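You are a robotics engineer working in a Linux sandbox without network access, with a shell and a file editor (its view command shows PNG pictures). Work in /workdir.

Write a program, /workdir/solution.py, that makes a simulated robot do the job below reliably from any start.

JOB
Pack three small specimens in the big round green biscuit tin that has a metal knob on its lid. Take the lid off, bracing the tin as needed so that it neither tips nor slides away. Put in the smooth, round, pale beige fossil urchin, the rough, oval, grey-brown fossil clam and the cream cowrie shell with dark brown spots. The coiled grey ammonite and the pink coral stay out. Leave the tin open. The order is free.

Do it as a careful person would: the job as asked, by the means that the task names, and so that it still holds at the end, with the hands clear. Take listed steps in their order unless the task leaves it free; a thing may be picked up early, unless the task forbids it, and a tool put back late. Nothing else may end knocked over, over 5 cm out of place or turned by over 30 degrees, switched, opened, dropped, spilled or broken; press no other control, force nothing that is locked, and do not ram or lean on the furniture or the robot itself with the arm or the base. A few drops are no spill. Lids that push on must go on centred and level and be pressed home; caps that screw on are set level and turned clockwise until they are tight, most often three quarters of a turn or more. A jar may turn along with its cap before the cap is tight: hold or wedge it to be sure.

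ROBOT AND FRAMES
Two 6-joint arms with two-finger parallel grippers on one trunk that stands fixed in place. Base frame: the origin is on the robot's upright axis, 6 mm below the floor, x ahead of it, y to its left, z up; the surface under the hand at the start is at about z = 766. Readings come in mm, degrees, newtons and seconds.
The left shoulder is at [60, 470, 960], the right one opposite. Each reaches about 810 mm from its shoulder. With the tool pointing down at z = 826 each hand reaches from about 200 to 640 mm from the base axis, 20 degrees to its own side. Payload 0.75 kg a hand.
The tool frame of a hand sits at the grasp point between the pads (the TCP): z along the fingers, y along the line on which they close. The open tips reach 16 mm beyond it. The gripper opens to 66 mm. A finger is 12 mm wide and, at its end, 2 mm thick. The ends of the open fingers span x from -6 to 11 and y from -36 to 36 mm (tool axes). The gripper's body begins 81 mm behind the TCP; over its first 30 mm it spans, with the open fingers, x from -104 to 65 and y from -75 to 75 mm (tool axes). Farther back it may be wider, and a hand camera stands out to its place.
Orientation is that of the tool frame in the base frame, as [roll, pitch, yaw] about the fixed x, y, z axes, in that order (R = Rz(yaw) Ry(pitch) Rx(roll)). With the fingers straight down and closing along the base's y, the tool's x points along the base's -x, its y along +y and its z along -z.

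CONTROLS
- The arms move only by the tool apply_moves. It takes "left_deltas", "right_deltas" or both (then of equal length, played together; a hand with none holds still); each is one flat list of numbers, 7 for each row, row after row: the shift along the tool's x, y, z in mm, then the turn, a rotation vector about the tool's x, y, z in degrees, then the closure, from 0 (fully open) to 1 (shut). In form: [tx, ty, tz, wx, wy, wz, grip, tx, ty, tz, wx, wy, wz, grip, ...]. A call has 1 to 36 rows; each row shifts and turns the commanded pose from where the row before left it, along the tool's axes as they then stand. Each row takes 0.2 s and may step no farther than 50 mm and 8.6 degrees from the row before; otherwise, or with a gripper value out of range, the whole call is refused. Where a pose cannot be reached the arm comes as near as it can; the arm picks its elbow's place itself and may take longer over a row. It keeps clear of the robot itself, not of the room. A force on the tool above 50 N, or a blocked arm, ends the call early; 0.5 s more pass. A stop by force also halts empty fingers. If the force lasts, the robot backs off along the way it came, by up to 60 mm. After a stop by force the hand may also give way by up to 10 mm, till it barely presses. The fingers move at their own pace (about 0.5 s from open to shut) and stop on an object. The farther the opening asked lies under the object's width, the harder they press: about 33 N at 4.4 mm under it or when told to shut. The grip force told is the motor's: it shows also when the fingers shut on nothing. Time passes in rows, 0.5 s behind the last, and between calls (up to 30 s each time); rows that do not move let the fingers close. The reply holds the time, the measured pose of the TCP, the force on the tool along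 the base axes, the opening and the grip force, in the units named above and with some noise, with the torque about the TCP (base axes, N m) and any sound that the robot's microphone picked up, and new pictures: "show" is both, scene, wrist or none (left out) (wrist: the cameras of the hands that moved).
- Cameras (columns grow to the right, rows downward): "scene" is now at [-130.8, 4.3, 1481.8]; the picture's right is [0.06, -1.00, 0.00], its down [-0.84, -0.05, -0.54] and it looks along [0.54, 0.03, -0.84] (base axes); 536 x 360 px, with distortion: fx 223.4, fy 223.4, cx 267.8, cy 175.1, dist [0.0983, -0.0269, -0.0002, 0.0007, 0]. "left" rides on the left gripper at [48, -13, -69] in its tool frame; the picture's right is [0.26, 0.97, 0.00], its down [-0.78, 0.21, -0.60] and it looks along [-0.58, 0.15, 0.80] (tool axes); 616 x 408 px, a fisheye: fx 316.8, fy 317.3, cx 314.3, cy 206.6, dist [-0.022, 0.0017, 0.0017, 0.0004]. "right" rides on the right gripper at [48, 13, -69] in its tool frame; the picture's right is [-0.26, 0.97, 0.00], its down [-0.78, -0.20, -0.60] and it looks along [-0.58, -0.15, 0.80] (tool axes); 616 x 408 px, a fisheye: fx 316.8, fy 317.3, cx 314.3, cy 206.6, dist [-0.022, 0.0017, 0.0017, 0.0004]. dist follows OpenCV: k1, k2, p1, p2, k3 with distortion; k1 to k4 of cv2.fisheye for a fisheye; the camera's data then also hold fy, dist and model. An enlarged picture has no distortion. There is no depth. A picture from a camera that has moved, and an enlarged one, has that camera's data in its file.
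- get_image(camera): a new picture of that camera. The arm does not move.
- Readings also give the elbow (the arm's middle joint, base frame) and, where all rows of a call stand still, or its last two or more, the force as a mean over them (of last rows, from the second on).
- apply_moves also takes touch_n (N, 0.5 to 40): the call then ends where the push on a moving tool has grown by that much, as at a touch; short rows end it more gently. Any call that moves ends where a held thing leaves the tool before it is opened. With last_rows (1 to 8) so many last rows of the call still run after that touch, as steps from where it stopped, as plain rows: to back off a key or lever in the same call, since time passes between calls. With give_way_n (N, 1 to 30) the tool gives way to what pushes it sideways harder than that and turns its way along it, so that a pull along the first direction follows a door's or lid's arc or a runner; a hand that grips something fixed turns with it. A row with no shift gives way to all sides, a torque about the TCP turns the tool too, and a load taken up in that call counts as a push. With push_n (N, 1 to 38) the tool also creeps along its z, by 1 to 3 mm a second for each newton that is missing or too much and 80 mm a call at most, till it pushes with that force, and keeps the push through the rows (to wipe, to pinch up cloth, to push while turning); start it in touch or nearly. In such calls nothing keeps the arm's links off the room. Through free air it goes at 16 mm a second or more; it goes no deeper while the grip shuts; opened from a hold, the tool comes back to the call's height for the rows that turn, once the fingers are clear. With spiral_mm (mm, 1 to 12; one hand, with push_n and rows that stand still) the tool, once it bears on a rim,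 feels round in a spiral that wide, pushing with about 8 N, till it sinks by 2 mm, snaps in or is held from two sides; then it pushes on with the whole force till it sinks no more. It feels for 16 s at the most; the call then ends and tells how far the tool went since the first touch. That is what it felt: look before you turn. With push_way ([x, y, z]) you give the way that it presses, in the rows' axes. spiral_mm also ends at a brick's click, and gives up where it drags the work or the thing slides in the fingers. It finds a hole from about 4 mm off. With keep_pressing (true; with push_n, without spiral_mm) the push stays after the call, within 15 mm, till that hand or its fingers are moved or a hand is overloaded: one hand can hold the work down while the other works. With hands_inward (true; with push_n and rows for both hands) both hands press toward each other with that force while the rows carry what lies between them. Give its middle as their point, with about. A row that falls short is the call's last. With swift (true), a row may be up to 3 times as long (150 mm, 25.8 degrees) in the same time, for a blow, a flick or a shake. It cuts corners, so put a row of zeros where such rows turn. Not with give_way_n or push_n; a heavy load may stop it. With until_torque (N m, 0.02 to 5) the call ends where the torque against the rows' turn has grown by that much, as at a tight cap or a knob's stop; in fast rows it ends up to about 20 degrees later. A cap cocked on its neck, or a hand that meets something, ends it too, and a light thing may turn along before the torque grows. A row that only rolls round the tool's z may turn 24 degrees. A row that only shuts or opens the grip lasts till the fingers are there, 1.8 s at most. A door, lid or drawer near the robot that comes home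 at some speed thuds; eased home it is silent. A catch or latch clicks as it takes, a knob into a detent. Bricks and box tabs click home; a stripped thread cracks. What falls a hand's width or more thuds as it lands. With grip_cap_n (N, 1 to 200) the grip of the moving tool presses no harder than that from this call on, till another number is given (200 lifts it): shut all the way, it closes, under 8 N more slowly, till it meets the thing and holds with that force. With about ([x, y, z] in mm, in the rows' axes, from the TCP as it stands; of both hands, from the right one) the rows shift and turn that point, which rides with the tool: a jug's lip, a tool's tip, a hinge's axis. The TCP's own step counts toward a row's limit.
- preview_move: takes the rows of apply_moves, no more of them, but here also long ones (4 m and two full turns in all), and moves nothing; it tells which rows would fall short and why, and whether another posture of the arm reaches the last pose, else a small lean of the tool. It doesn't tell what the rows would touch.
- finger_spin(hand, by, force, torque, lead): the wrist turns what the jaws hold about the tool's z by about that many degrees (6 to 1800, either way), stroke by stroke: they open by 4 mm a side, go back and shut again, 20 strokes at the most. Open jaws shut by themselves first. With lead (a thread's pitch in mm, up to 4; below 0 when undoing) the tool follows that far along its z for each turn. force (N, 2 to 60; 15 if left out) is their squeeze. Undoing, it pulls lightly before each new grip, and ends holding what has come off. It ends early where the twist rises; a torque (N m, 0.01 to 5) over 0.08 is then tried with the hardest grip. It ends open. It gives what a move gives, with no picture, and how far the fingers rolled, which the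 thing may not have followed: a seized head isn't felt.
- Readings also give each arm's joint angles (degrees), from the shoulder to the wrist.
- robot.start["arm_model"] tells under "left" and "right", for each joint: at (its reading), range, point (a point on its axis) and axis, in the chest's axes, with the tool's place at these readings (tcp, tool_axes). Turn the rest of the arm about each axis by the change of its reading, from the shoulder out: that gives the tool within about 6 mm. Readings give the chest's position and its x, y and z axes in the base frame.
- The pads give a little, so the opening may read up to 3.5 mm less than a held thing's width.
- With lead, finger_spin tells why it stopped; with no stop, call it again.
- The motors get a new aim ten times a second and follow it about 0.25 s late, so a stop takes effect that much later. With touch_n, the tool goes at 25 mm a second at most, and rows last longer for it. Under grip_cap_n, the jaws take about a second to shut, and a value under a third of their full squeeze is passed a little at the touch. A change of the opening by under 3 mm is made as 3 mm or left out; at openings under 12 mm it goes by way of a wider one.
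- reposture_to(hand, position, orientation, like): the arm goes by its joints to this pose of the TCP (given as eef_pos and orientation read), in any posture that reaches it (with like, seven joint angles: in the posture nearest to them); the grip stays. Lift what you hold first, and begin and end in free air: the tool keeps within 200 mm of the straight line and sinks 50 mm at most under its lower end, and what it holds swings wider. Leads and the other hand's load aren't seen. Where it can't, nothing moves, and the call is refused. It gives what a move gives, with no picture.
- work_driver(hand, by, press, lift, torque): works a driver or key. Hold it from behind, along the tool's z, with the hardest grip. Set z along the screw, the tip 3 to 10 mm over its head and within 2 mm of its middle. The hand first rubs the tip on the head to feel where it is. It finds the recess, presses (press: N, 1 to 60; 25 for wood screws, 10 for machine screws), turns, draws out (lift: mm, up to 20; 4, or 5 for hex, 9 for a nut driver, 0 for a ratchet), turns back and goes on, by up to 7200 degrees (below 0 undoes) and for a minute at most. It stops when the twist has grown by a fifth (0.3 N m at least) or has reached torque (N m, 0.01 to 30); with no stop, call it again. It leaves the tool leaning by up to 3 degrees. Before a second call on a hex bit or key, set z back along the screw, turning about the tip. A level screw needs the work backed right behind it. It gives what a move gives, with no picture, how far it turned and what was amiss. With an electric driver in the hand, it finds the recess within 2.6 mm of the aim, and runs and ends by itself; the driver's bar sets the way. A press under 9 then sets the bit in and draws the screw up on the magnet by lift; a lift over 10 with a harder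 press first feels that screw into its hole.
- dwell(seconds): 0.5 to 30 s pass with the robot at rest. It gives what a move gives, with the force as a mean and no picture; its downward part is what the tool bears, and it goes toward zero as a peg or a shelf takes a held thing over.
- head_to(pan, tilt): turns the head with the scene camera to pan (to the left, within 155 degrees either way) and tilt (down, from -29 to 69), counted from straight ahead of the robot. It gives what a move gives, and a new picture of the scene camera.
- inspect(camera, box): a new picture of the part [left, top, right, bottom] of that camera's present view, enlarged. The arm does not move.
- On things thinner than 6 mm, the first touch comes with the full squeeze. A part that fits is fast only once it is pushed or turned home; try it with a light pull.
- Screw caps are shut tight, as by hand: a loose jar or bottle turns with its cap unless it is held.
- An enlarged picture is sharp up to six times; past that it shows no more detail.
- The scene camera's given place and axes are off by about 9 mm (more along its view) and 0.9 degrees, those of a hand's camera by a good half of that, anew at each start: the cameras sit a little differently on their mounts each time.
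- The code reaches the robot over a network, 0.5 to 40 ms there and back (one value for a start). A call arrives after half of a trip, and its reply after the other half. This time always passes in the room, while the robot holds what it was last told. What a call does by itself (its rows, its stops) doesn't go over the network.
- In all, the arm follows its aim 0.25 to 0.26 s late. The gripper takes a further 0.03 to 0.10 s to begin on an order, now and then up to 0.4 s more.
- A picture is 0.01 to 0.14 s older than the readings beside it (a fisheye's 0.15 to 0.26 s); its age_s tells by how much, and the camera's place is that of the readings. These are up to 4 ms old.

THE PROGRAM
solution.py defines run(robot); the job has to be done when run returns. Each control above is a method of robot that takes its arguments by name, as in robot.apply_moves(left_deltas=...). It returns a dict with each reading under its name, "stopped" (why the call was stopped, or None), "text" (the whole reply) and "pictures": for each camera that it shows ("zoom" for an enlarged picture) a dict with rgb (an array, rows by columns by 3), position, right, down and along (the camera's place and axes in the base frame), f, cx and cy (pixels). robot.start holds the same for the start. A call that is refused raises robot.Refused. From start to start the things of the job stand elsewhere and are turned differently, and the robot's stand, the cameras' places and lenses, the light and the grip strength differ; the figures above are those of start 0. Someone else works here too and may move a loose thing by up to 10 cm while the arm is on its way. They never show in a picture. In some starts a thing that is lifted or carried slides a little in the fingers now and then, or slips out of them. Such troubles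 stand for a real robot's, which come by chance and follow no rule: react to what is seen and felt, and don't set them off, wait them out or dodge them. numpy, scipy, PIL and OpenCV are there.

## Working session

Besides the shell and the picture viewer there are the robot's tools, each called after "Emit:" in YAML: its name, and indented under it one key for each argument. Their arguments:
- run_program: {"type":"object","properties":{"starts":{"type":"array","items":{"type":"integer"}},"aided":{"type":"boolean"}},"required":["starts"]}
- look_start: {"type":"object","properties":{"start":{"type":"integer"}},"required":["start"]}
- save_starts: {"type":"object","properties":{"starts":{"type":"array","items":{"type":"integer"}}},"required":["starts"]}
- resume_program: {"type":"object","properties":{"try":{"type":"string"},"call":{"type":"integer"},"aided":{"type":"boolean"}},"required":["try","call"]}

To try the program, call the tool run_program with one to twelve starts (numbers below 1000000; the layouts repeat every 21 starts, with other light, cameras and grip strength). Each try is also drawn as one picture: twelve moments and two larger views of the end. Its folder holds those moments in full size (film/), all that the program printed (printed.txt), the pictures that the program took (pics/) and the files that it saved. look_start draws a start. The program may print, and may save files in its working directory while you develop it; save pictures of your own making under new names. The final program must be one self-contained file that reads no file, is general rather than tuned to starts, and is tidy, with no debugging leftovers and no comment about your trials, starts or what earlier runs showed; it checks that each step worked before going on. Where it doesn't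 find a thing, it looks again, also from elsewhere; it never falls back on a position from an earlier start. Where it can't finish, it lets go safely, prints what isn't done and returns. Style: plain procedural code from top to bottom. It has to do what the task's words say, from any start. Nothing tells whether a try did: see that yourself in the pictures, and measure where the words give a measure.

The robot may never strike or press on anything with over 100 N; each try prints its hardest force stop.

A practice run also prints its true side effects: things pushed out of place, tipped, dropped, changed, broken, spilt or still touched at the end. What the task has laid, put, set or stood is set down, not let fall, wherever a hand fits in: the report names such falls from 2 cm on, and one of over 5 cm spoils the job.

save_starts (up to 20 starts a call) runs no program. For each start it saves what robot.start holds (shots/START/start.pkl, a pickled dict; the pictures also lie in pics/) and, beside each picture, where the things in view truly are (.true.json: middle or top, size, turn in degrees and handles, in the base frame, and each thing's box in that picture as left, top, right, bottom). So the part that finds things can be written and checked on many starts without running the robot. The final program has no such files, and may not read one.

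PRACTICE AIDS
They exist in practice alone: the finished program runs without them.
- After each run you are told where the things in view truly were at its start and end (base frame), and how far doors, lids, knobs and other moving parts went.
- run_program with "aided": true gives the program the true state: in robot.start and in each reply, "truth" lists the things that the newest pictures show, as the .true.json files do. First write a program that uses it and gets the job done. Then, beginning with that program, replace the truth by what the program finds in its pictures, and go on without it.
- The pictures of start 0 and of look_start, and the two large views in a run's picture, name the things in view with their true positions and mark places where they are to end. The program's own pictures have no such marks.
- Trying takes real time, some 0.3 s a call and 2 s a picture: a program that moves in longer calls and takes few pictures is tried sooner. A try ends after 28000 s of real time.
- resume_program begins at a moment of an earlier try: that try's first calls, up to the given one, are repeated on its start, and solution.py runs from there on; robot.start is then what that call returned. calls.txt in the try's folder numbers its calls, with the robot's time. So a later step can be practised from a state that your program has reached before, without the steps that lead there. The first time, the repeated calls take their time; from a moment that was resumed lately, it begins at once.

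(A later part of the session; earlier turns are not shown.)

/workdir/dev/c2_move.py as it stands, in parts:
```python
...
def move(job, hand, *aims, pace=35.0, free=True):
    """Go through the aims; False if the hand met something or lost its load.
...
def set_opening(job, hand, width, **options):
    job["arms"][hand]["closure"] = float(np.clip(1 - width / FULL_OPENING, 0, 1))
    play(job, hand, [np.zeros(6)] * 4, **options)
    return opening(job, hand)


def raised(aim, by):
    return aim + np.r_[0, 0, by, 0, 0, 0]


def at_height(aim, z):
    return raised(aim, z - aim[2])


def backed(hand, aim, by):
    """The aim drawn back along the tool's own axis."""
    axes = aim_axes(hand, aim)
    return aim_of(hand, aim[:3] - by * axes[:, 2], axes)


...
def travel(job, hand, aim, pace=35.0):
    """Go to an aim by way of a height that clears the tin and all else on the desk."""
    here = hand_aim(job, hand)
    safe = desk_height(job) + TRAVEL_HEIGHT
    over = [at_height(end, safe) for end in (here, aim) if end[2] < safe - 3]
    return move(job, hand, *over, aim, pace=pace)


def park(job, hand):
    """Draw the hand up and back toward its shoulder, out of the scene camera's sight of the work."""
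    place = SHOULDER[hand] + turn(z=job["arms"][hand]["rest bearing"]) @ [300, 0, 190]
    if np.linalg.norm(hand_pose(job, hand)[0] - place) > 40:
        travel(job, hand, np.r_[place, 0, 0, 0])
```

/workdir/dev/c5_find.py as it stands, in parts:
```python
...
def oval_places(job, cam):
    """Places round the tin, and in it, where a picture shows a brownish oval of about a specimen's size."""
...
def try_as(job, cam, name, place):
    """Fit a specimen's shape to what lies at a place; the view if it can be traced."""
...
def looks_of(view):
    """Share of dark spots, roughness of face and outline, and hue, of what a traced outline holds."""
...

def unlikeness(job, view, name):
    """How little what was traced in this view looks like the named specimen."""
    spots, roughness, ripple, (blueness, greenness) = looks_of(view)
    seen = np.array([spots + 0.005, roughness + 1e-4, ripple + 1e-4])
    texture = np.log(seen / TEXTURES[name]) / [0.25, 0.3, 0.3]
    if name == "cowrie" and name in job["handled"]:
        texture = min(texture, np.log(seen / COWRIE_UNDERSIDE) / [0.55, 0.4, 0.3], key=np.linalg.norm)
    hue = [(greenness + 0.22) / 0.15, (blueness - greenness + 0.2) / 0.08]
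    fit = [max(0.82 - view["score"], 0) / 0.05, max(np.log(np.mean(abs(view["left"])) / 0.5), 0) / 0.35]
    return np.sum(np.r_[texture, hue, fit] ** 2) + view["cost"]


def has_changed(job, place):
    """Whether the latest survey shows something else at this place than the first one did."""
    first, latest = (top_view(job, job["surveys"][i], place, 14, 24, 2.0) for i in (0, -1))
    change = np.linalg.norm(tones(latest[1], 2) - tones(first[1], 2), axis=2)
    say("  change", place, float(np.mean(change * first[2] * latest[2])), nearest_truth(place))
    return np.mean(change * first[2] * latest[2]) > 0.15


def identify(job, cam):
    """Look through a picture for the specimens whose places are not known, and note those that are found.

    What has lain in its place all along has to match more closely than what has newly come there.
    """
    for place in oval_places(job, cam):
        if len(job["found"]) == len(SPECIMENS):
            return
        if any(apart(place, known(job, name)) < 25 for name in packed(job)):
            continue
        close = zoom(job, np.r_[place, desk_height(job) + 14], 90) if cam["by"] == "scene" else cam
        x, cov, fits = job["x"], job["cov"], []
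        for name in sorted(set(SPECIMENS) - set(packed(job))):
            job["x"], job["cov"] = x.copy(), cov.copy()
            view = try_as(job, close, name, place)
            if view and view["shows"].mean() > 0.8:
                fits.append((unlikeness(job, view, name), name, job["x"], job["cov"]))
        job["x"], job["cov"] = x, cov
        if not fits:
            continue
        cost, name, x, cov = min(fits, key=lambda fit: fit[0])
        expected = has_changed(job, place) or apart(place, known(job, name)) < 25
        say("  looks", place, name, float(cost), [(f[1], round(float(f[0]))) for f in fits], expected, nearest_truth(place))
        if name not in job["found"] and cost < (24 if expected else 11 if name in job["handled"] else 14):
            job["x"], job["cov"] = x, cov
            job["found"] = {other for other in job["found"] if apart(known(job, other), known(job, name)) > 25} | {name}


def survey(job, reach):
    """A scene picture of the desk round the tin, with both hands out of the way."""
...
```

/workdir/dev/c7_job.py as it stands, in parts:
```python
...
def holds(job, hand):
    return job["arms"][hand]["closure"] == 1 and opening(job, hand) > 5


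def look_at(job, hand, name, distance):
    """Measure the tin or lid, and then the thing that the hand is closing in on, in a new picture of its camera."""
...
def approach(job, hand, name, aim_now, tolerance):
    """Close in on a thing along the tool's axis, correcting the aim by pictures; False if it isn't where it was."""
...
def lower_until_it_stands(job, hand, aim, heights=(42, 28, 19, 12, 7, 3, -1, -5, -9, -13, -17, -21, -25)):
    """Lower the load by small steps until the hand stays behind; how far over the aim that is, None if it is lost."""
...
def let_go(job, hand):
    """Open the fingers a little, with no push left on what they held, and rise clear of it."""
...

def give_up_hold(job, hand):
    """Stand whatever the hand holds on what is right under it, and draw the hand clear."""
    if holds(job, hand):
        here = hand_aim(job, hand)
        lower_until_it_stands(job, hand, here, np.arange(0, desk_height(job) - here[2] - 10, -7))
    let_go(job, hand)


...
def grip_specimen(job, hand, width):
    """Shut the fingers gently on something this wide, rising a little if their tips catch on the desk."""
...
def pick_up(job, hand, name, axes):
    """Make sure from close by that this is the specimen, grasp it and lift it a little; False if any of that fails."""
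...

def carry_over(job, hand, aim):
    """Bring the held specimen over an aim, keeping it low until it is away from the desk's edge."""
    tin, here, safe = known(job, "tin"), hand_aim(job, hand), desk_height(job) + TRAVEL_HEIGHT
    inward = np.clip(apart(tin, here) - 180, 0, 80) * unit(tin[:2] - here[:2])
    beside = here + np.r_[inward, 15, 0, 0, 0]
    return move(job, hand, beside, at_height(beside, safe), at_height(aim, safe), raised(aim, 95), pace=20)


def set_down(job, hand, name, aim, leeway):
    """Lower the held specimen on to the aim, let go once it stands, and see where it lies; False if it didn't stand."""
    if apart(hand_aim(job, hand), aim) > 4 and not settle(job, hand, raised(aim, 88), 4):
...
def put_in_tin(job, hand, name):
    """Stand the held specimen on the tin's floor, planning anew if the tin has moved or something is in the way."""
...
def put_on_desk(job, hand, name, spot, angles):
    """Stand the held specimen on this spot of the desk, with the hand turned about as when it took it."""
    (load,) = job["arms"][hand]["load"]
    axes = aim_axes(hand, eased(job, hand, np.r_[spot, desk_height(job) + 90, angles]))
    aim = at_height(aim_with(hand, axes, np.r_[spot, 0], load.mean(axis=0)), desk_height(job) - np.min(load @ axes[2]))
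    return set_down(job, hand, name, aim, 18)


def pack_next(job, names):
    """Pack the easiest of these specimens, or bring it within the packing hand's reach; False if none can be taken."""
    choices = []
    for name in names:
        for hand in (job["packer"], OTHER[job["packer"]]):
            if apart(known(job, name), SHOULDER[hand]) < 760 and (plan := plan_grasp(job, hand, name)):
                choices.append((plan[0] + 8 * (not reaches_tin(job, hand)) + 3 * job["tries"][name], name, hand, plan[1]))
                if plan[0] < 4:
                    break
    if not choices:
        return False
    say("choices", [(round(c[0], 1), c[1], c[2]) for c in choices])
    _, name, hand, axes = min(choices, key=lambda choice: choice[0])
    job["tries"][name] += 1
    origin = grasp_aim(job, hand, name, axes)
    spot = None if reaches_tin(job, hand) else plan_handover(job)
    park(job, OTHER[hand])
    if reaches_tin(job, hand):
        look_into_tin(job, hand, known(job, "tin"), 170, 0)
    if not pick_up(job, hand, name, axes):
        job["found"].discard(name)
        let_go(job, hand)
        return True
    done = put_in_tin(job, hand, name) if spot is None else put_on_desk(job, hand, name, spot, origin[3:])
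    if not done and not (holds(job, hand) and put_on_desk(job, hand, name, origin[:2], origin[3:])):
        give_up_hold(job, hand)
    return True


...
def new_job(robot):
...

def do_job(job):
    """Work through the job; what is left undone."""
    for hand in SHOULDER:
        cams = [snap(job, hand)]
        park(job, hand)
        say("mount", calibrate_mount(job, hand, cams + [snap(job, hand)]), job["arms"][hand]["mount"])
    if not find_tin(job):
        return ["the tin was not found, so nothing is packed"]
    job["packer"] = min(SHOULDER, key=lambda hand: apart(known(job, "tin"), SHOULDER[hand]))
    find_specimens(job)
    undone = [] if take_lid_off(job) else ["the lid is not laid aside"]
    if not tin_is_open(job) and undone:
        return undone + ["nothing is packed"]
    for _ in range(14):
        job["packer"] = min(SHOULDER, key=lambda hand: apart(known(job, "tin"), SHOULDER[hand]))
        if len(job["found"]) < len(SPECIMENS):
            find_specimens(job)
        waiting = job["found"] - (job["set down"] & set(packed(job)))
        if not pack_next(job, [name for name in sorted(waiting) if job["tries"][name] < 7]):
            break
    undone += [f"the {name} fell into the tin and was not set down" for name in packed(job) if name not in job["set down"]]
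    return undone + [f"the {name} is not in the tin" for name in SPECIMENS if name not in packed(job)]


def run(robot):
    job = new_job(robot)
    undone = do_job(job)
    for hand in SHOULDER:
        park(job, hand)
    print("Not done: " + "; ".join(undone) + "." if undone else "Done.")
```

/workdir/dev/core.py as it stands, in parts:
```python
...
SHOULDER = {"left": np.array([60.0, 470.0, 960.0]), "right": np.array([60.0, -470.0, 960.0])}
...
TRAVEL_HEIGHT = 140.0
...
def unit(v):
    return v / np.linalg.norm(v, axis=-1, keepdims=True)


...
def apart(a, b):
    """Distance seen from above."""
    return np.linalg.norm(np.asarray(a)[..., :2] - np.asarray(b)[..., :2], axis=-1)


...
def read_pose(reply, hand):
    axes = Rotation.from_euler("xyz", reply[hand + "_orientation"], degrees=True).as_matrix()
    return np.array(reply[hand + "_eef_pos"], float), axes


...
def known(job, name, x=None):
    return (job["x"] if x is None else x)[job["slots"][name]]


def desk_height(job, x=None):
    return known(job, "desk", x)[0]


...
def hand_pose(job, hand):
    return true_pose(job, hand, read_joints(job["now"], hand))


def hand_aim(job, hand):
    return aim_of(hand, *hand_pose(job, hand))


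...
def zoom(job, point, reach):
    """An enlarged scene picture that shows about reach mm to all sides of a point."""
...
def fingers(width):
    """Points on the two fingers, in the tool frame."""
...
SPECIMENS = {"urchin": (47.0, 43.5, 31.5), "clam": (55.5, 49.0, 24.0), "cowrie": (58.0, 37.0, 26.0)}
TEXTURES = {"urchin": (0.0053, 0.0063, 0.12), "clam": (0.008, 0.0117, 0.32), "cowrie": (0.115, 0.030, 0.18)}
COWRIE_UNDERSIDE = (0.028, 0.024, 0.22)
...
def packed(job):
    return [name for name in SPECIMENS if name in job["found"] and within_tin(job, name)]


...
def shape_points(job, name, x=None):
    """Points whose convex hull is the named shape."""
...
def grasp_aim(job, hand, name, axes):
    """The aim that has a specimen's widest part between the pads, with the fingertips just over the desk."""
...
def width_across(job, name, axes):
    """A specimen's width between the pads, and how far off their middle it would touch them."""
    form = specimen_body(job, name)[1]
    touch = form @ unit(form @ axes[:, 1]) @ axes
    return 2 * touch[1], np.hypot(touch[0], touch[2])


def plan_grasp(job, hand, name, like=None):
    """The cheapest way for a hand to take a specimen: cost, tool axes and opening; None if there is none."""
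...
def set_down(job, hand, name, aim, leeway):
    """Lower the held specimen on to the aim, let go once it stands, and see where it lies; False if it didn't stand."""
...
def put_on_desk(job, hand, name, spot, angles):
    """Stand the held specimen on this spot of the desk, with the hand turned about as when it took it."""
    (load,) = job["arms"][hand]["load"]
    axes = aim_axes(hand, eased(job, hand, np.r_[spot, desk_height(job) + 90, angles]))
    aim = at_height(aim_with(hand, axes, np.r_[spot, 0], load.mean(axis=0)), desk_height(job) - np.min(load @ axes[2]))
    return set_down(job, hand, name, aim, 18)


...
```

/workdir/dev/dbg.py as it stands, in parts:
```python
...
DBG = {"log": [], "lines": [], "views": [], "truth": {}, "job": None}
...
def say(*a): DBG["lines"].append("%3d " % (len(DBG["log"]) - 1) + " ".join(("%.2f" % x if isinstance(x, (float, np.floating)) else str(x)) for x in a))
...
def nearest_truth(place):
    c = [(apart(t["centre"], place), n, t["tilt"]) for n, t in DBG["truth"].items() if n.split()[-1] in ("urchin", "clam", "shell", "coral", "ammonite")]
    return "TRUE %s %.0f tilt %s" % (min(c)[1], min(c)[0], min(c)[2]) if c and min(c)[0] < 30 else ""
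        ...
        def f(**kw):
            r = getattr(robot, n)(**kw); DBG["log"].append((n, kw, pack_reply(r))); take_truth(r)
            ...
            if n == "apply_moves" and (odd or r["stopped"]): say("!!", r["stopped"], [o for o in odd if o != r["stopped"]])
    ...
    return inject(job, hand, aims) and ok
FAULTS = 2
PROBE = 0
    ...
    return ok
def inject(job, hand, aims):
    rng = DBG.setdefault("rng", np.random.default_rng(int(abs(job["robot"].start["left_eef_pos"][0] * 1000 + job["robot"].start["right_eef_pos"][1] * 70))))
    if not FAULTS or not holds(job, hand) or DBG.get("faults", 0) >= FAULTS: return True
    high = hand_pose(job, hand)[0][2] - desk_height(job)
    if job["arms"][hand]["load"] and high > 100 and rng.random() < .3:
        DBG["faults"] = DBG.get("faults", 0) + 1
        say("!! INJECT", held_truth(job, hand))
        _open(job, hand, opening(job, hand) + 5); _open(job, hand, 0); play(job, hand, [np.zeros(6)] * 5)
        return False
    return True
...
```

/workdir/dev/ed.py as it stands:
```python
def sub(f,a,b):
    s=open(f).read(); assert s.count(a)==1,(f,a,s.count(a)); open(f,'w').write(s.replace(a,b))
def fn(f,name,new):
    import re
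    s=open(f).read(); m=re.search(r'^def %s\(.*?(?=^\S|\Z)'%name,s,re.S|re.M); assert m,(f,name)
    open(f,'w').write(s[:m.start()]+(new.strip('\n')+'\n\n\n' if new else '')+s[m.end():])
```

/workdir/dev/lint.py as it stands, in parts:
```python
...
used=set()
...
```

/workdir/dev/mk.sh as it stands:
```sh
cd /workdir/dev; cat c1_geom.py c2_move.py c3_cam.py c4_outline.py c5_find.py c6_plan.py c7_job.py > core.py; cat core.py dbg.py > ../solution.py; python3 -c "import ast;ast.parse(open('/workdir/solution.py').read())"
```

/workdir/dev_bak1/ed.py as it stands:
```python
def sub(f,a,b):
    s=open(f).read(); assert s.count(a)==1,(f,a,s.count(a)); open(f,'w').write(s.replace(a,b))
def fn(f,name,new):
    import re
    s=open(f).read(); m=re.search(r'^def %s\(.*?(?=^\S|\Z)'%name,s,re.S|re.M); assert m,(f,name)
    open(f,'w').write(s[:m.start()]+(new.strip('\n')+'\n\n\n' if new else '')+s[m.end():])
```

```bash
cd /workdir/dev; python3 - <<'E'
from ed import *
fn('c5_find.py','unlikeness','''
def unlikeness(view, name, any_way_up):
    """How little what was traced in this view looks like the named specimen."""
    spots, roughness, ripple, (blueness, greenness) = looks_of(view)
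    seen = np.array([spots + 0.005, roughness + 1e-4, ripple + 1e-4])
    texture = np.log(seen / TEXTURES[name]) / [0.25, 0.3, 0.3]
    if name == "cowrie" and any_way_up:
        texture = min(texture, np.log(seen / COWRIE_UNDERSIDE) / [0.55, 0.4, 0.3], key=np.linalg.norm)
    hue = [(greenness + 0.22) / 0.15, (blueness - greenness + 0.2) / 0.08]
    fit = [max(0.82 - view["score"], 0) / 0.05, max(np.log(np.mean(abs(view["left"])) / 0.5), 0) / 0.35]
    return np.sum(np.r_[texture, hue, fit] ** 2) + view["cost"]
''')
fn('c5_find.py','identify','''
def identify(job, cam):
    """Look through a picture for the specimens whose places are not known, and note those that are found.

    What has lain in its place all along has to match more closely than what has newly come there.
    """
    for place in oval_places(job, cam):
        if len(job["found"]) == len(SPECIMENS):
            return
        if any(apart(place, known(job, name)) < 25 for name in packed(job)):
            continue
        close = zoom(job, np.r_[place, desk_height(job) + 14], 90) if cam["by"] == "scene" else cam
        x, cov, fits, changed = job["x"], job["cov"], [], has_changed(job, place)
        for name in sorted(set(SPECIMENS) - set(packed(job))):
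            job["x"], job["cov"] = x.copy(), cov.copy()
            expected, handled = changed or apart(place, known(job, name)) < 25, name in job["handled"]
            view = try_as(job, close, name, place)
            if view and view["shows"].mean() > 0.8:
                cost = unlikeness(view, name, expected and handled)
                fits.append((cost, cost < (24 if expected else 11 if handled else 14), name, job["x"], job["cov"]))
        job["x"], job["cov"] = x, cov
        if not fits:
            continue
        _, matches, name, x, cov = min(fits, key=lambda fit: fit[0])
        say("  looks", place, name, matches, [(f[2], round(float(f[0]))) for f in fits], changed, nearest_truth(place))
        if matches and name not in job["found"]:
            job["x"], job["cov"] = x, cov
            job["found"] = {other for other in job["found"] if apart(known(job, other), known(job, name)) > 25} | {name}
''')
fn('c7_job.py','pick_up','''
def grasp(job, hand, name, axes):
    """Make sure from close by that this is the specimen, and grip it where it lies; False if either fails."""
    travel(job, hand, backed(hand, grasp_aim(job, hand, name, axes), 130))
    view = look_at(job, hand, name, 150)
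    if view:
        say("check", name, float(unlikeness(view, name, name in job["handled"])))
    if not view or unlikeness(view, name, name in job["handled"]) > 32 or not (plan := plan_grasp(job, hand, name, axes)):
        return False
    _, axes, width = plan
    say("grasp plan", plan[0], width)
    set_opening(job, hand, width)
    if not approach(job, hand, name, lambda: grasp_aim(job, hand, name, axes), [2.5, 4, 3.5]):
        return False
    job["handled"].add(name)
    job["set down"].discard(name)
    say("expected", width_across(job, name, axes))
    if not grip_specimen(job, hand, width_across(job, name, axes)[0]):
        return False
    place, axes = hand_pose(job, hand)
    load = (shape_points(job, name) - place) @ axes
    job["arms"][hand]["load"] = [load - [0, load[:, 1].mean(), 0]]
    return True
''')
fn('c7_job.py','carry_over','''
def carry_over(job, hand, aim):
    """Lift the gripped specimen and bring it over an aim, keeping it low until it is away from the desk's edge."""
    tin, here, safe = known(job, "tin"), hand_aim(job, hand), desk_height(job) + TRAVEL_HEIGHT
    lifted = raised(here, 10) if apart(tin, here) < tin[2] else backed(hand, here, 42)
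    inward = np.clip(apart(tin, lifted) - 180, 0, 80) * unit(tin[:2] - lifted[:2])
    beside = lifted + np.r_[inward, 15, 0, 0, 0]
    path = lifted, beside, at_height(beside, safe), at_height(aim, safe), raised(aim, 95)
    return move(job, hand, *path, pace=20) and holds(job, hand)
''')
sub('c7_job.py','''    if not pick_up(job, hand, name, axes):
        job["found"].discard(name)
        let_go(job, hand)
        return True
    done = put_in_tin(job, hand, name) if spot is None else put_on_desk(job, hand, name, spot, origin[3:])
    if not done and not (holds(job, hand) and put_on_desk(job, hand, name, origin[:2], origin[3:])):
        give_up_hold(job, hand)
    return True
''','''    gripped = grasp(job, hand, name, axes)
    job["found"].discard(name)
    if not gripped:
        let_go(job, hand)
        return True
    done = put_in_tin(job, hand, name) if spot is None else put_on_desk(job, hand, name, spot, origin[3:])
    if not done and not (holds(job, hand) and put_on_desk(job, hand, name, origin[:2], origin[3:])):
        give_up_hold(job, hand, name)
    return True
''')
fn('c7_job.py','give_up_hold','''
def give_up_hold(job, hand, name):
    """Stand what the hand still holds on what is right under it, and draw the hand clear."""
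    if holds(job, hand):
        here = hand_aim(job, hand)
        lower_until_it_stands(job, hand, here, np.arange(0, desk_height(job) - here[2] - 10, -7))
    elif job["arms"][hand]["closure"] == 1:
        print(f"The {name} slipped out of the fingers.")
    let_go(job, hand)
''')
sub('c7_job.py','''        else:
            give_up_hold(job, hand)
''','''        else:
            give_up_hold(job, hand, "lid")
''')
fn('c7_job.py','run','''
def run(robot):
    job = new_job(robot)
    try:
        undone = do_job(job)
    except robot.Refused as refusal:
        undone = [f"a call was refused ({refusal})"] + not_packed(job)
    for hand in SHOULDER:
        job["arms"][hand]["command"] = job["arms"][hand]["played"]
        if holds(job, hand):
            give_up_hold(job, hand, "load")
        park(job, hand)
    print("Not done: " + "; ".join(undone) + "." if undone else "Done.")
''')
sub('c7_job.py','''    undone += [f"the {name} fell into the tin and was not set down" for name in packed(job) if name not in job["set down"]]
    return undone + [f"the {name} is not in the tin" for name in SPECIMENS if name not in packed(job)]
''','''    return undone + not_packed(job)
''')
sub('c7_job.py','''def do_job(job):''','''def not_packed(job):
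    return ([f"the {name} fell into the tin and was not set down" for name in packed(job) if name not in job["set down"]]
            + [f"the {name} is not in the tin" for name in SPECIMENS if name not in packed(job)])


def do_job(job):''')
E
grep -n '"command"' c*.py | grep -v core
```

```text
c2_move.py:13:            arm["command"] = read_pose(reply, hand)
c2_move.py:20:    old_place, old_axes = arm["command"]
c2_move.py:23:    arm["command"] = (place, axes)
c2_move.py:35:    job["arms"][hand]["command"] = read_pose(job["now"], hand) if job["now"]["stopped"] else (place, axes)
c2_move.py:42:        if inverse(hand, *arm["command"])[4] * command[4] < 0:
c7_job.py:307:        job["arms"][hand] = {"command": command, "closure": 0.0, "mount": np.zeros(3), "load": [],
c7_job.py:349:        job["arms"][hand]["command"] = job["arms"][hand]["played"]
```

```bash
cd /workdir/dev; python3 - <<'E'
from ed import *
fn('c7_job.py','run','''
def run(robot):
    job = new_job(robot)
    try:
        undone = do_job(job)
    except (robot.Refused, ValueError, cv2.error) as error:
        undone = [f"the work had to stop ({error})"] + not_packed(job)
        for hand in SHOULDER:
            job["arms"][hand]["command"] = read_pose(job["now"], hand)
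            give_up_hold(job, hand, "load")
    for hand in SHOULDER:
        park(job, hand)
    print("Not done: " + "; ".join(undone) + "." if undone else "Done.")
''')
sub('c7_job.py','''    return set_down(job, hand, name, aim, 18)''','''    return carry_over(job, hand, aim) and set_down(job, hand, name, aim, 18)''')
sub('dbg.py','FAULTS = 2','FAULTS = 0')
sub('dbg.py','''def inject(job, hand, aims):
''','''SHIFT = 0
def inject(job, hand, aims):
    if SHIFT and DBG.get("shifts", 0) < 1 and "packer" in job:
        r = DBG.setdefault("rng2", np.random.default_rng(int(abs(job["robot"].start["left_eef_pos"][0] * 1000))))
        when = DBG.setdefault("when", r.choice(["lid", "carry", "between"]))
        high = hand_pose(job, hand)[0][2] - desk_height(job) > 130
        if (when == "lid" and sys._getframe(3).f_code.co_name == "take_lid_off" and len(job["found"]) == 3) or (when == "carry" and sys._getframe(2).f_code.co_name == "carry_over" and packed(job)) or (when == "between" and packed(job) and sys._getframe(3).f_code.co_name == "grasp"):
            DBG["shifts"] = 1; d = r.uniform(50, 100) * unit(r.normal(size=2))
            for n in ["tin", *packed(job)]: job["x"][job["slots"][n][:2]] += d
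            say("!! SHIFT", when, d)
''')
sub('dbg.py','SHIFT = 0','SHIFT = 1')
E
bash mk.sh; python3 lint.py core.py | grep -v "unused local" | grep -v ' say$'
```

```text
UNDEFINED measure report
UNDEFINED has_changed nearest_truth
UNDEFINED identify nearest_truth
UNDEFINED bare_desk note_room
unused globals {'run'}
long lines []
```

Emit:
run_program:
  starts: [35,36,37,38,39,40,41,43]
  aided: true

```text
start 35: the program ran to its end; ended at 232 s after 156 calls; force stops 0; side effects: none; picture: runs/019_start35/film.png
truly, at the start (base frame, mm): round tin middle [526.0, 18.0, 800.0], turned -91.0 degrees; fossil urchin middle [298.0, -34.0, 774.0], turned 137.0 degrees; fossil clam middle [314.0, 114.0, 770.0], turned -174.0 degrees; cowrie shell middle [476.0, 187.0, 771.0], turned -156.0 degrees; lid middle [526.0, 18.0, 846.0], turned -91.0 degrees; right table drawer middle [482.0, 149.0, 668.0], slid to 0.0 (shut 0.0, open 290.0); ink pad middle [664.0, 251.0, 764.0], turned -82.0 degrees
truly, at the end (base frame, mm): round tin middle [524.0, 16.0, 800.0], turned -91.0 degrees; fossil urchin middle [578.0, 6.0, 778.0], turned 174.0 degrees; fossil clam middle [533.0, 35.0, 774.0], turned -65.0 degrees; cowrie shell middle [529.0, -23.0, 775.0], turned 160.0 degrees; door bolt middle [371.0, -459.0, 1031.0], slid to 0.0 (shut 0.0, open 18.0)
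truly, parts that move: right table drawer slides from 0 (shut) to 290 (open) mm: 0 at the start, 0 to 0 on the way, 0 at the end; door bolt slides from 0 (shut) to 18 (open) mm: 0 at the start, 0 to 0 on the way, 0 at the end; specimen scale tare button slides from 0 (shut) to 2 (open) mm: -0 at the start, -0 to -0 on the way, -0 at the end; ink pad lid turns from 0 (shut) to 172 (open) degrees: 172 at the start, 172 to 172 on the way, 172 at the end
Done.

start 36: the program ran to its end; ended at 333 s after 210 calls; force stops 0; side effects: none; picture: runs/019_start36/film.png
truly, at the start (base frame, mm): round tin middle [540.0, -55.0, 812.0], turned -97.0 degrees; fossil urchin middle [286.0, -202.0, 785.0], turned -139.0 degrees; fossil clam middle [372.0, -5.0, 782.0], turned -67.0 degrees; cowrie shell middle [529.0, 204.0, 783.0], turned 81.0 degrees; lid middle [540.0, -55.0, 858.0], turned -97.0 degrees; right table drawer middle [510.0, 79.0, 680.0], slid to 0.0 (shut 0.0, open 290.0); door bolt middle [339.0, -515.0, 1043.0], slid to 0.0 (shut 0.0, open 18.0)
truly, at the end (base frame, mm): round tin middle [540.0, -53.0, 812.0], turned -96.0 degrees; fossil urchin middle [523.0, -35.0, 794.0], turned -164.0 degrees; fossil clam middle [579.0, -7.0, 786.0], turned -154.0 degrees; cowrie shell middle [557.0, -78.0, 787.0], turned -20.0 degrees; door bolt middle [339.0, -515.0, 1043.0], slid to 0.0 (shut 0.0, open 18.0); lid middle [464.0, 361.0, 787.0], turned -64.0 degrees
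truly, parts that move: right table drawer slides from 0 (shut) to 290 (open) mm: 0 at the start, 0 to 0 on the way, 0 at the end; door bolt slides from 0 (shut) to 18 (open) mm: 0 at the start, 0 to 0 on the way, 0 at the end; specimen scale tare button slides from 0 (shut) to 2 (open) mm: -0 at the start, -0 to -0 on the way, -0 at the end; ink pad lid turns from 0 (shut) to 172 (open) degrees: 152.6 at the start, 152.6 to 152.6 on the way, 152.6 at the end
The urchin slipped out of the fingers.
Done.

start 37: the program ran to its end; ended at 249 s after 157 calls; force stops 0; side effects: none; picture: runs/019_start37/film.png
truly, at the start (base frame, mm): round tin middle [547.0, 116.0, 811.0], turned -84.0 degrees; fossil urchin middle [414.0, -86.0, 784.0], turned -11.0 degrees; fossil clam middle [315.0, 91.0, 780.0], turned 74.0 degrees; cowrie shell middle [299.0, 209.0, 781.0], turned 75.0 degrees; lid middle [547.0, 116.0, 856.0], turned -84.0 degrees; pink coral middle [662.0, -55.0, 796.0], turned -54.0 degrees; specimen dish middle [661.0, -52.0, 785.0], turned -84.0 degrees; right table drawer middle [488.0, 241.0, 679.0], slid to 0.0 (shut 0.0, open 290.0)
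truly, at the end (base frame, mm): round tin middle [541.0, 119.0, 811.0], turned -84.0 degrees; fossil urchin middle [544.0, 142.0, 788.0], turned 10.0 degrees; fossil clam middle [521.0, 87.0, 784.0], turned 68.0 degrees; cowrie shell middle [588.0, 108.0, 785.0], turned 174.0 degrees; door bolt middle [451.0, -376.0, 1041.0], slid to 0.0 (shut 0.0, open 18.0); lid middle [467.0, 353.0, 785.0], turned -64.0 degrees
truly, parts that move: right table drawer slides from 0 (shut) to 290 (open) mm: 0 at the start, 0 to 0 on the way, 0 at the end; door bolt slides from 0 (shut) to 18 (open) mm: 0 at the start, 0 to 0 on the way, 0 at the end; specimen scale tare button slides from 0 (shut) to 2 (open) mm: -0 at the start, -0 to -0 on the way, -0 at the end; ink pad lid turns from 0 (shut) to 172 (open) degrees: 172 at the start, 172 to 172 on the way, 172 at the end
Done.

start 38: the program ran to its end; ended at 290 s after 193 calls; force stops 0; side effects: none; picture: runs/019_start38/film.png
truly, at the start (base frame, mm): round tin middle [563.0, -697.0, 807.0], turned -133.0 degrees; fossil urchin middle [390.0, -557.0, 780.0], turned -170.0 degrees; fossil clam middle [507.0, -426.0, 776.0], turned 66.0 degrees; cowrie shell middle [602.0, -477.0, 777.0], turned 31.0 degrees; lid middle [563.0, -697.0, 852.0], turned -133.0 degrees
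truly, at the end (base frame, mm): round tin middle [561.0, -696.0, 807.0], turned -133.0 degrees; fossil urchin middle [617.0, -723.0, 784.0], turned -172.0 degrees; fossil clam middle [582.0, -674.0, 780.0], turned -20.0 degrees; cowrie shell middle [554.0, -723.0, 780.0], turned -86.0 degrees
truly, parts that move: right table drawer slides from 0 (shut) to 290 (open) mm: 0 at the start, 0 to 0 on the way, 0 at the end; door bolt slides from 0 (shut) to 18 (open) mm: 0 at the start, 0 to 0 on the way, 0 at the end; specimen scale tare button slides from 0 (shut) to 2 (open) mm: -0 at the start, -0 to -0 on the way, -0 at the end; ink pad lid turns from 0 (shut) to 172 (open) degrees: 167.7 at the start, 167.7 to 167.7 on the way, 167.7 at the end
The cowrie slipped out of the fingers.
Done.

start 39: the program ran to its end; ended at 249 s after 168 calls; force stops 0; side effects: none; picture: runs/019_start39/film.png
truly, at the start (base frame, mm): round tin middle [427.0, 785.0, 806.0], turned -41.0 degrees; fossil urchin middle [428.0, 532.0, 780.0], turned -142.0 degrees; fossil clam middle [155.0, 715.0, 777.0], turned 56.0 degrees; cowrie shell middle [228.0, 649.0, 776.0], turned 114.0 degrees; door bolt middle [694.0, 360.0, 1037.0], slid to 0.0 (shut 0.0, open 18.0)
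truly, at the end (base frame, mm): round tin middle [426.0, 782.0, 806.0], turned -41.0 degrees; fossil urchin middle [469.0, 820.0, 784.0], turned -123.0 degrees; fossil clam middle [426.0, 759.0, 781.0], turned 106.0 degrees; cowrie shell middle [417.0, 814.0, 780.0], turned 44.0 degrees; door bolt middle [694.0, 360.0, 1037.0], slid to 0.0 (shut 0.0, open 18.0)
truly, parts that move: door bolt slides from 0 (shut) to 18 (open) mm: 0 at the start, 0 to 0 on the way, 0 at the end; right table drawer slides from 0 (shut) to 290 (open) mm: 0 at the start, 0 to 0 on the way, 0 at the end; specimen scale tare button slides from 0 (shut) to 2 (open) mm: -0 at the start, -0 to -0 on the way, -0 at the end; ink pad lid turns from 0 (shut) to 172 (open) degrees: 158.8 at the start, 158.8 to 158.8 on the way, 158.8 at the end
Done.

start 40: the program ran to its end; ended at 247 s after 161 calls; force stops 0; side effects: none; picture: runs/019_start40/film.png
truly, at the start (base frame, mm): round tin middle [486.0, 44.0, 793.0], turned -89.0 degrees; fossil urchin middle [403.0, -96.0, 766.0], turned 73.0 degrees; fossil clam middle [284.0, 143.0, 763.0], turned -25.0 degrees; cowrie shell middle [432.0, 259.0, 763.0], turned 37.0 degrees; lid middle [486.0, 44.0, 838.0], turned -89.0 degrees; pink coral middle [583.0, -137.0, 777.0], turned -59.0 degrees; specimen dish middle [583.0, -135.0, 766.0], turned -89.0 degrees; specimen scale tare button middle [679.0, 57.0, 770.0], slid to -0.0 (shut 0.0, open 2.0); fossil brush middle [722.0, -59.0, 767.0], turned -27.0 degrees
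truly, at the end (base frame, mm): round tin middle [479.0, 49.0, 793.0], turned -89.0 degrees; fossil urchin middle [476.0, 80.0, 770.0], turned 3.0 degrees; fossil clam middle [458.0, 25.0, 767.0], turned -145.0 degrees; cowrie shell middle [534.0, 23.0, 767.0], turned -17.0 degrees; door bolt middle [343.0, -437.0, 1023.0], slid to 0.0 (shut 0.0, open 18.0)
truly, parts that move: specimen scale tare button slides from 0 (shut) to 2 (open) mm: -0 at the start, -0 to -0 on the way, -0 at the end; door bolt slides from 0 (shut) to 18 (open) mm: 0 at the start, 0 to 0 on the way, 0 at the end; ink pad lid turns from 0 (shut) to 172 (open) degrees: 165.7 at the start, 165.7 to 165.7 on the way, 165.7 at the end
Done.

start 41: the program ran to its end; ended at 319 s after 205 calls; force stops 0; side effects: none; picture: runs/019_start41/film.png
truly, at the start (base frame, mm): round tin middle [476.0, -115.0, 806.0], turned -90.0 degrees; fossil urchin middle [322.0, -55.0, 779.0], turned -138.0 degrees; fossil clam middle [389.0, 33.0, 775.0], turned 87.0 degrees; cowrie shell middle [379.0, 135.0, 777.0], turned 145.0 degrees; lid middle [476.0, -115.0, 852.0], turned -90.0 degrees; pink coral middle [571.0, -297.0, 790.0], turned -60.0 degrees; specimen dish middle [570.0, -295.0, 779.0], turned -90.0 degrees; ink pad middle [612.0, 119.0, 770.0], turned -81.0 degrees; fossil brush middle [710.0, -221.0, 781.0], turned -28.0 degrees; sponge middle [725.0, -351.0, 780.0]; ink pad lid middle [686.0, 131.0, 786.0], turned to 160.7 degrees (shut 0.0, open 172.0); rubber stamp middle [548.0, 415.0, 803.0], turned -90.0 degrees
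truly, at the end (base frame, mm): round tin middle [473.0, -115.0, 806.0], turned -90.0 degrees; fossil urchin middle [495.0, -136.0, 783.0], turned -111.0 degrees; fossil clam middle [511.0, -82.0, 779.0], turned 31.0 degrees; cowrie shell middle [446.0, -102.0, 781.0], turned 9.0 degrees; lid middle [361.0, -315.0, 781.0], turned -104.0 degrees; pink coral middle [571.0, -297.0, 790.0], turned -60.0 degrees
truly, parts that move: ink pad lid turns from 0 (shut) to 172 (open) degrees: 160.7 at the start, 160.7 to 160.7 on the way, 160.7 at the end; specimen scale tare button slides from 0 (shut) to 2 (open) mm: -0 at the start, -0 to -0 on the way, -0 at the end
The urchin slipped out of the fingers.
Done.

start 43: the program ran to its end; ended at 653 s after 333 calls; force stops 0; side effects: none; picture: runs/019_start43/film.png
truly, at the start (base frame, mm): round tin middle [549.0, 31.0, 800.0], turned -88.0 degrees; fossil urchin middle [517.0, -115.0, 772.0], turned 55.0 degrees; fossil clam middle [371.0, 62.0, 768.0], turned 101.0 degrees; cowrie shell middle [474.0, 228.0, 770.0], turned 68.0 degrees; lid middle [549.0, 31.0, 845.0], turned -88.0 degrees; pink coral middle [651.0, -147.0, 785.0], turned -58.0 degrees; right table drawer middle [499.0, 160.0, 668.0], slid to 0.0 (shut 0.0, open 290.0); specimen dish middle [650.0, -145.0, 773.0], turned -88.0 degrees
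truly, at the end (base frame, mm): round tin middle [547.0, 34.0, 800.0], turned -88.0 degrees; fossil urchin middle [517.0, -115.0, 772.0], turned 55.0 degrees; fossil clam middle [357.0, -1.0, 779.0], turned 107.0 degrees; cowrie shell middle [585.0, -13.0, 774.0], turned 162.0 degrees; door bolt middle [418.0, -453.0, 1030.0], slid to 0.0 (shut 0.0, open 18.0)
truly, parts that move: right table drawer slides from 0 (shut) to 290 (open) mm: 0 at the start, 0 to 0 on the way, 0 at the end; door bolt slides from 0 (shut) to 18 (open) mm: 0 at the start, 0 to 0 on the way, 0 at the end; specimen scale tare button slides from 0 (shut) to 2 (open) mm: -0 at the start, -0 to -0 on the way, -0 at the end; ink pad lid turns from 0 (shut) to 172 (open) degrees: 164.9 at the start, 164.9 to 164.9 on the way, 164.9 at the end; left table drawer slides from 0 (shut) to 290 (open) mm: 0 at the start, 0 to 0 on the way, 0 at the end
The clam slipped out of the fingers.
The clam slipped out of the fingers.
Not done: the urchin fell into the tin and was not set down; the clam is not in the tin.
```

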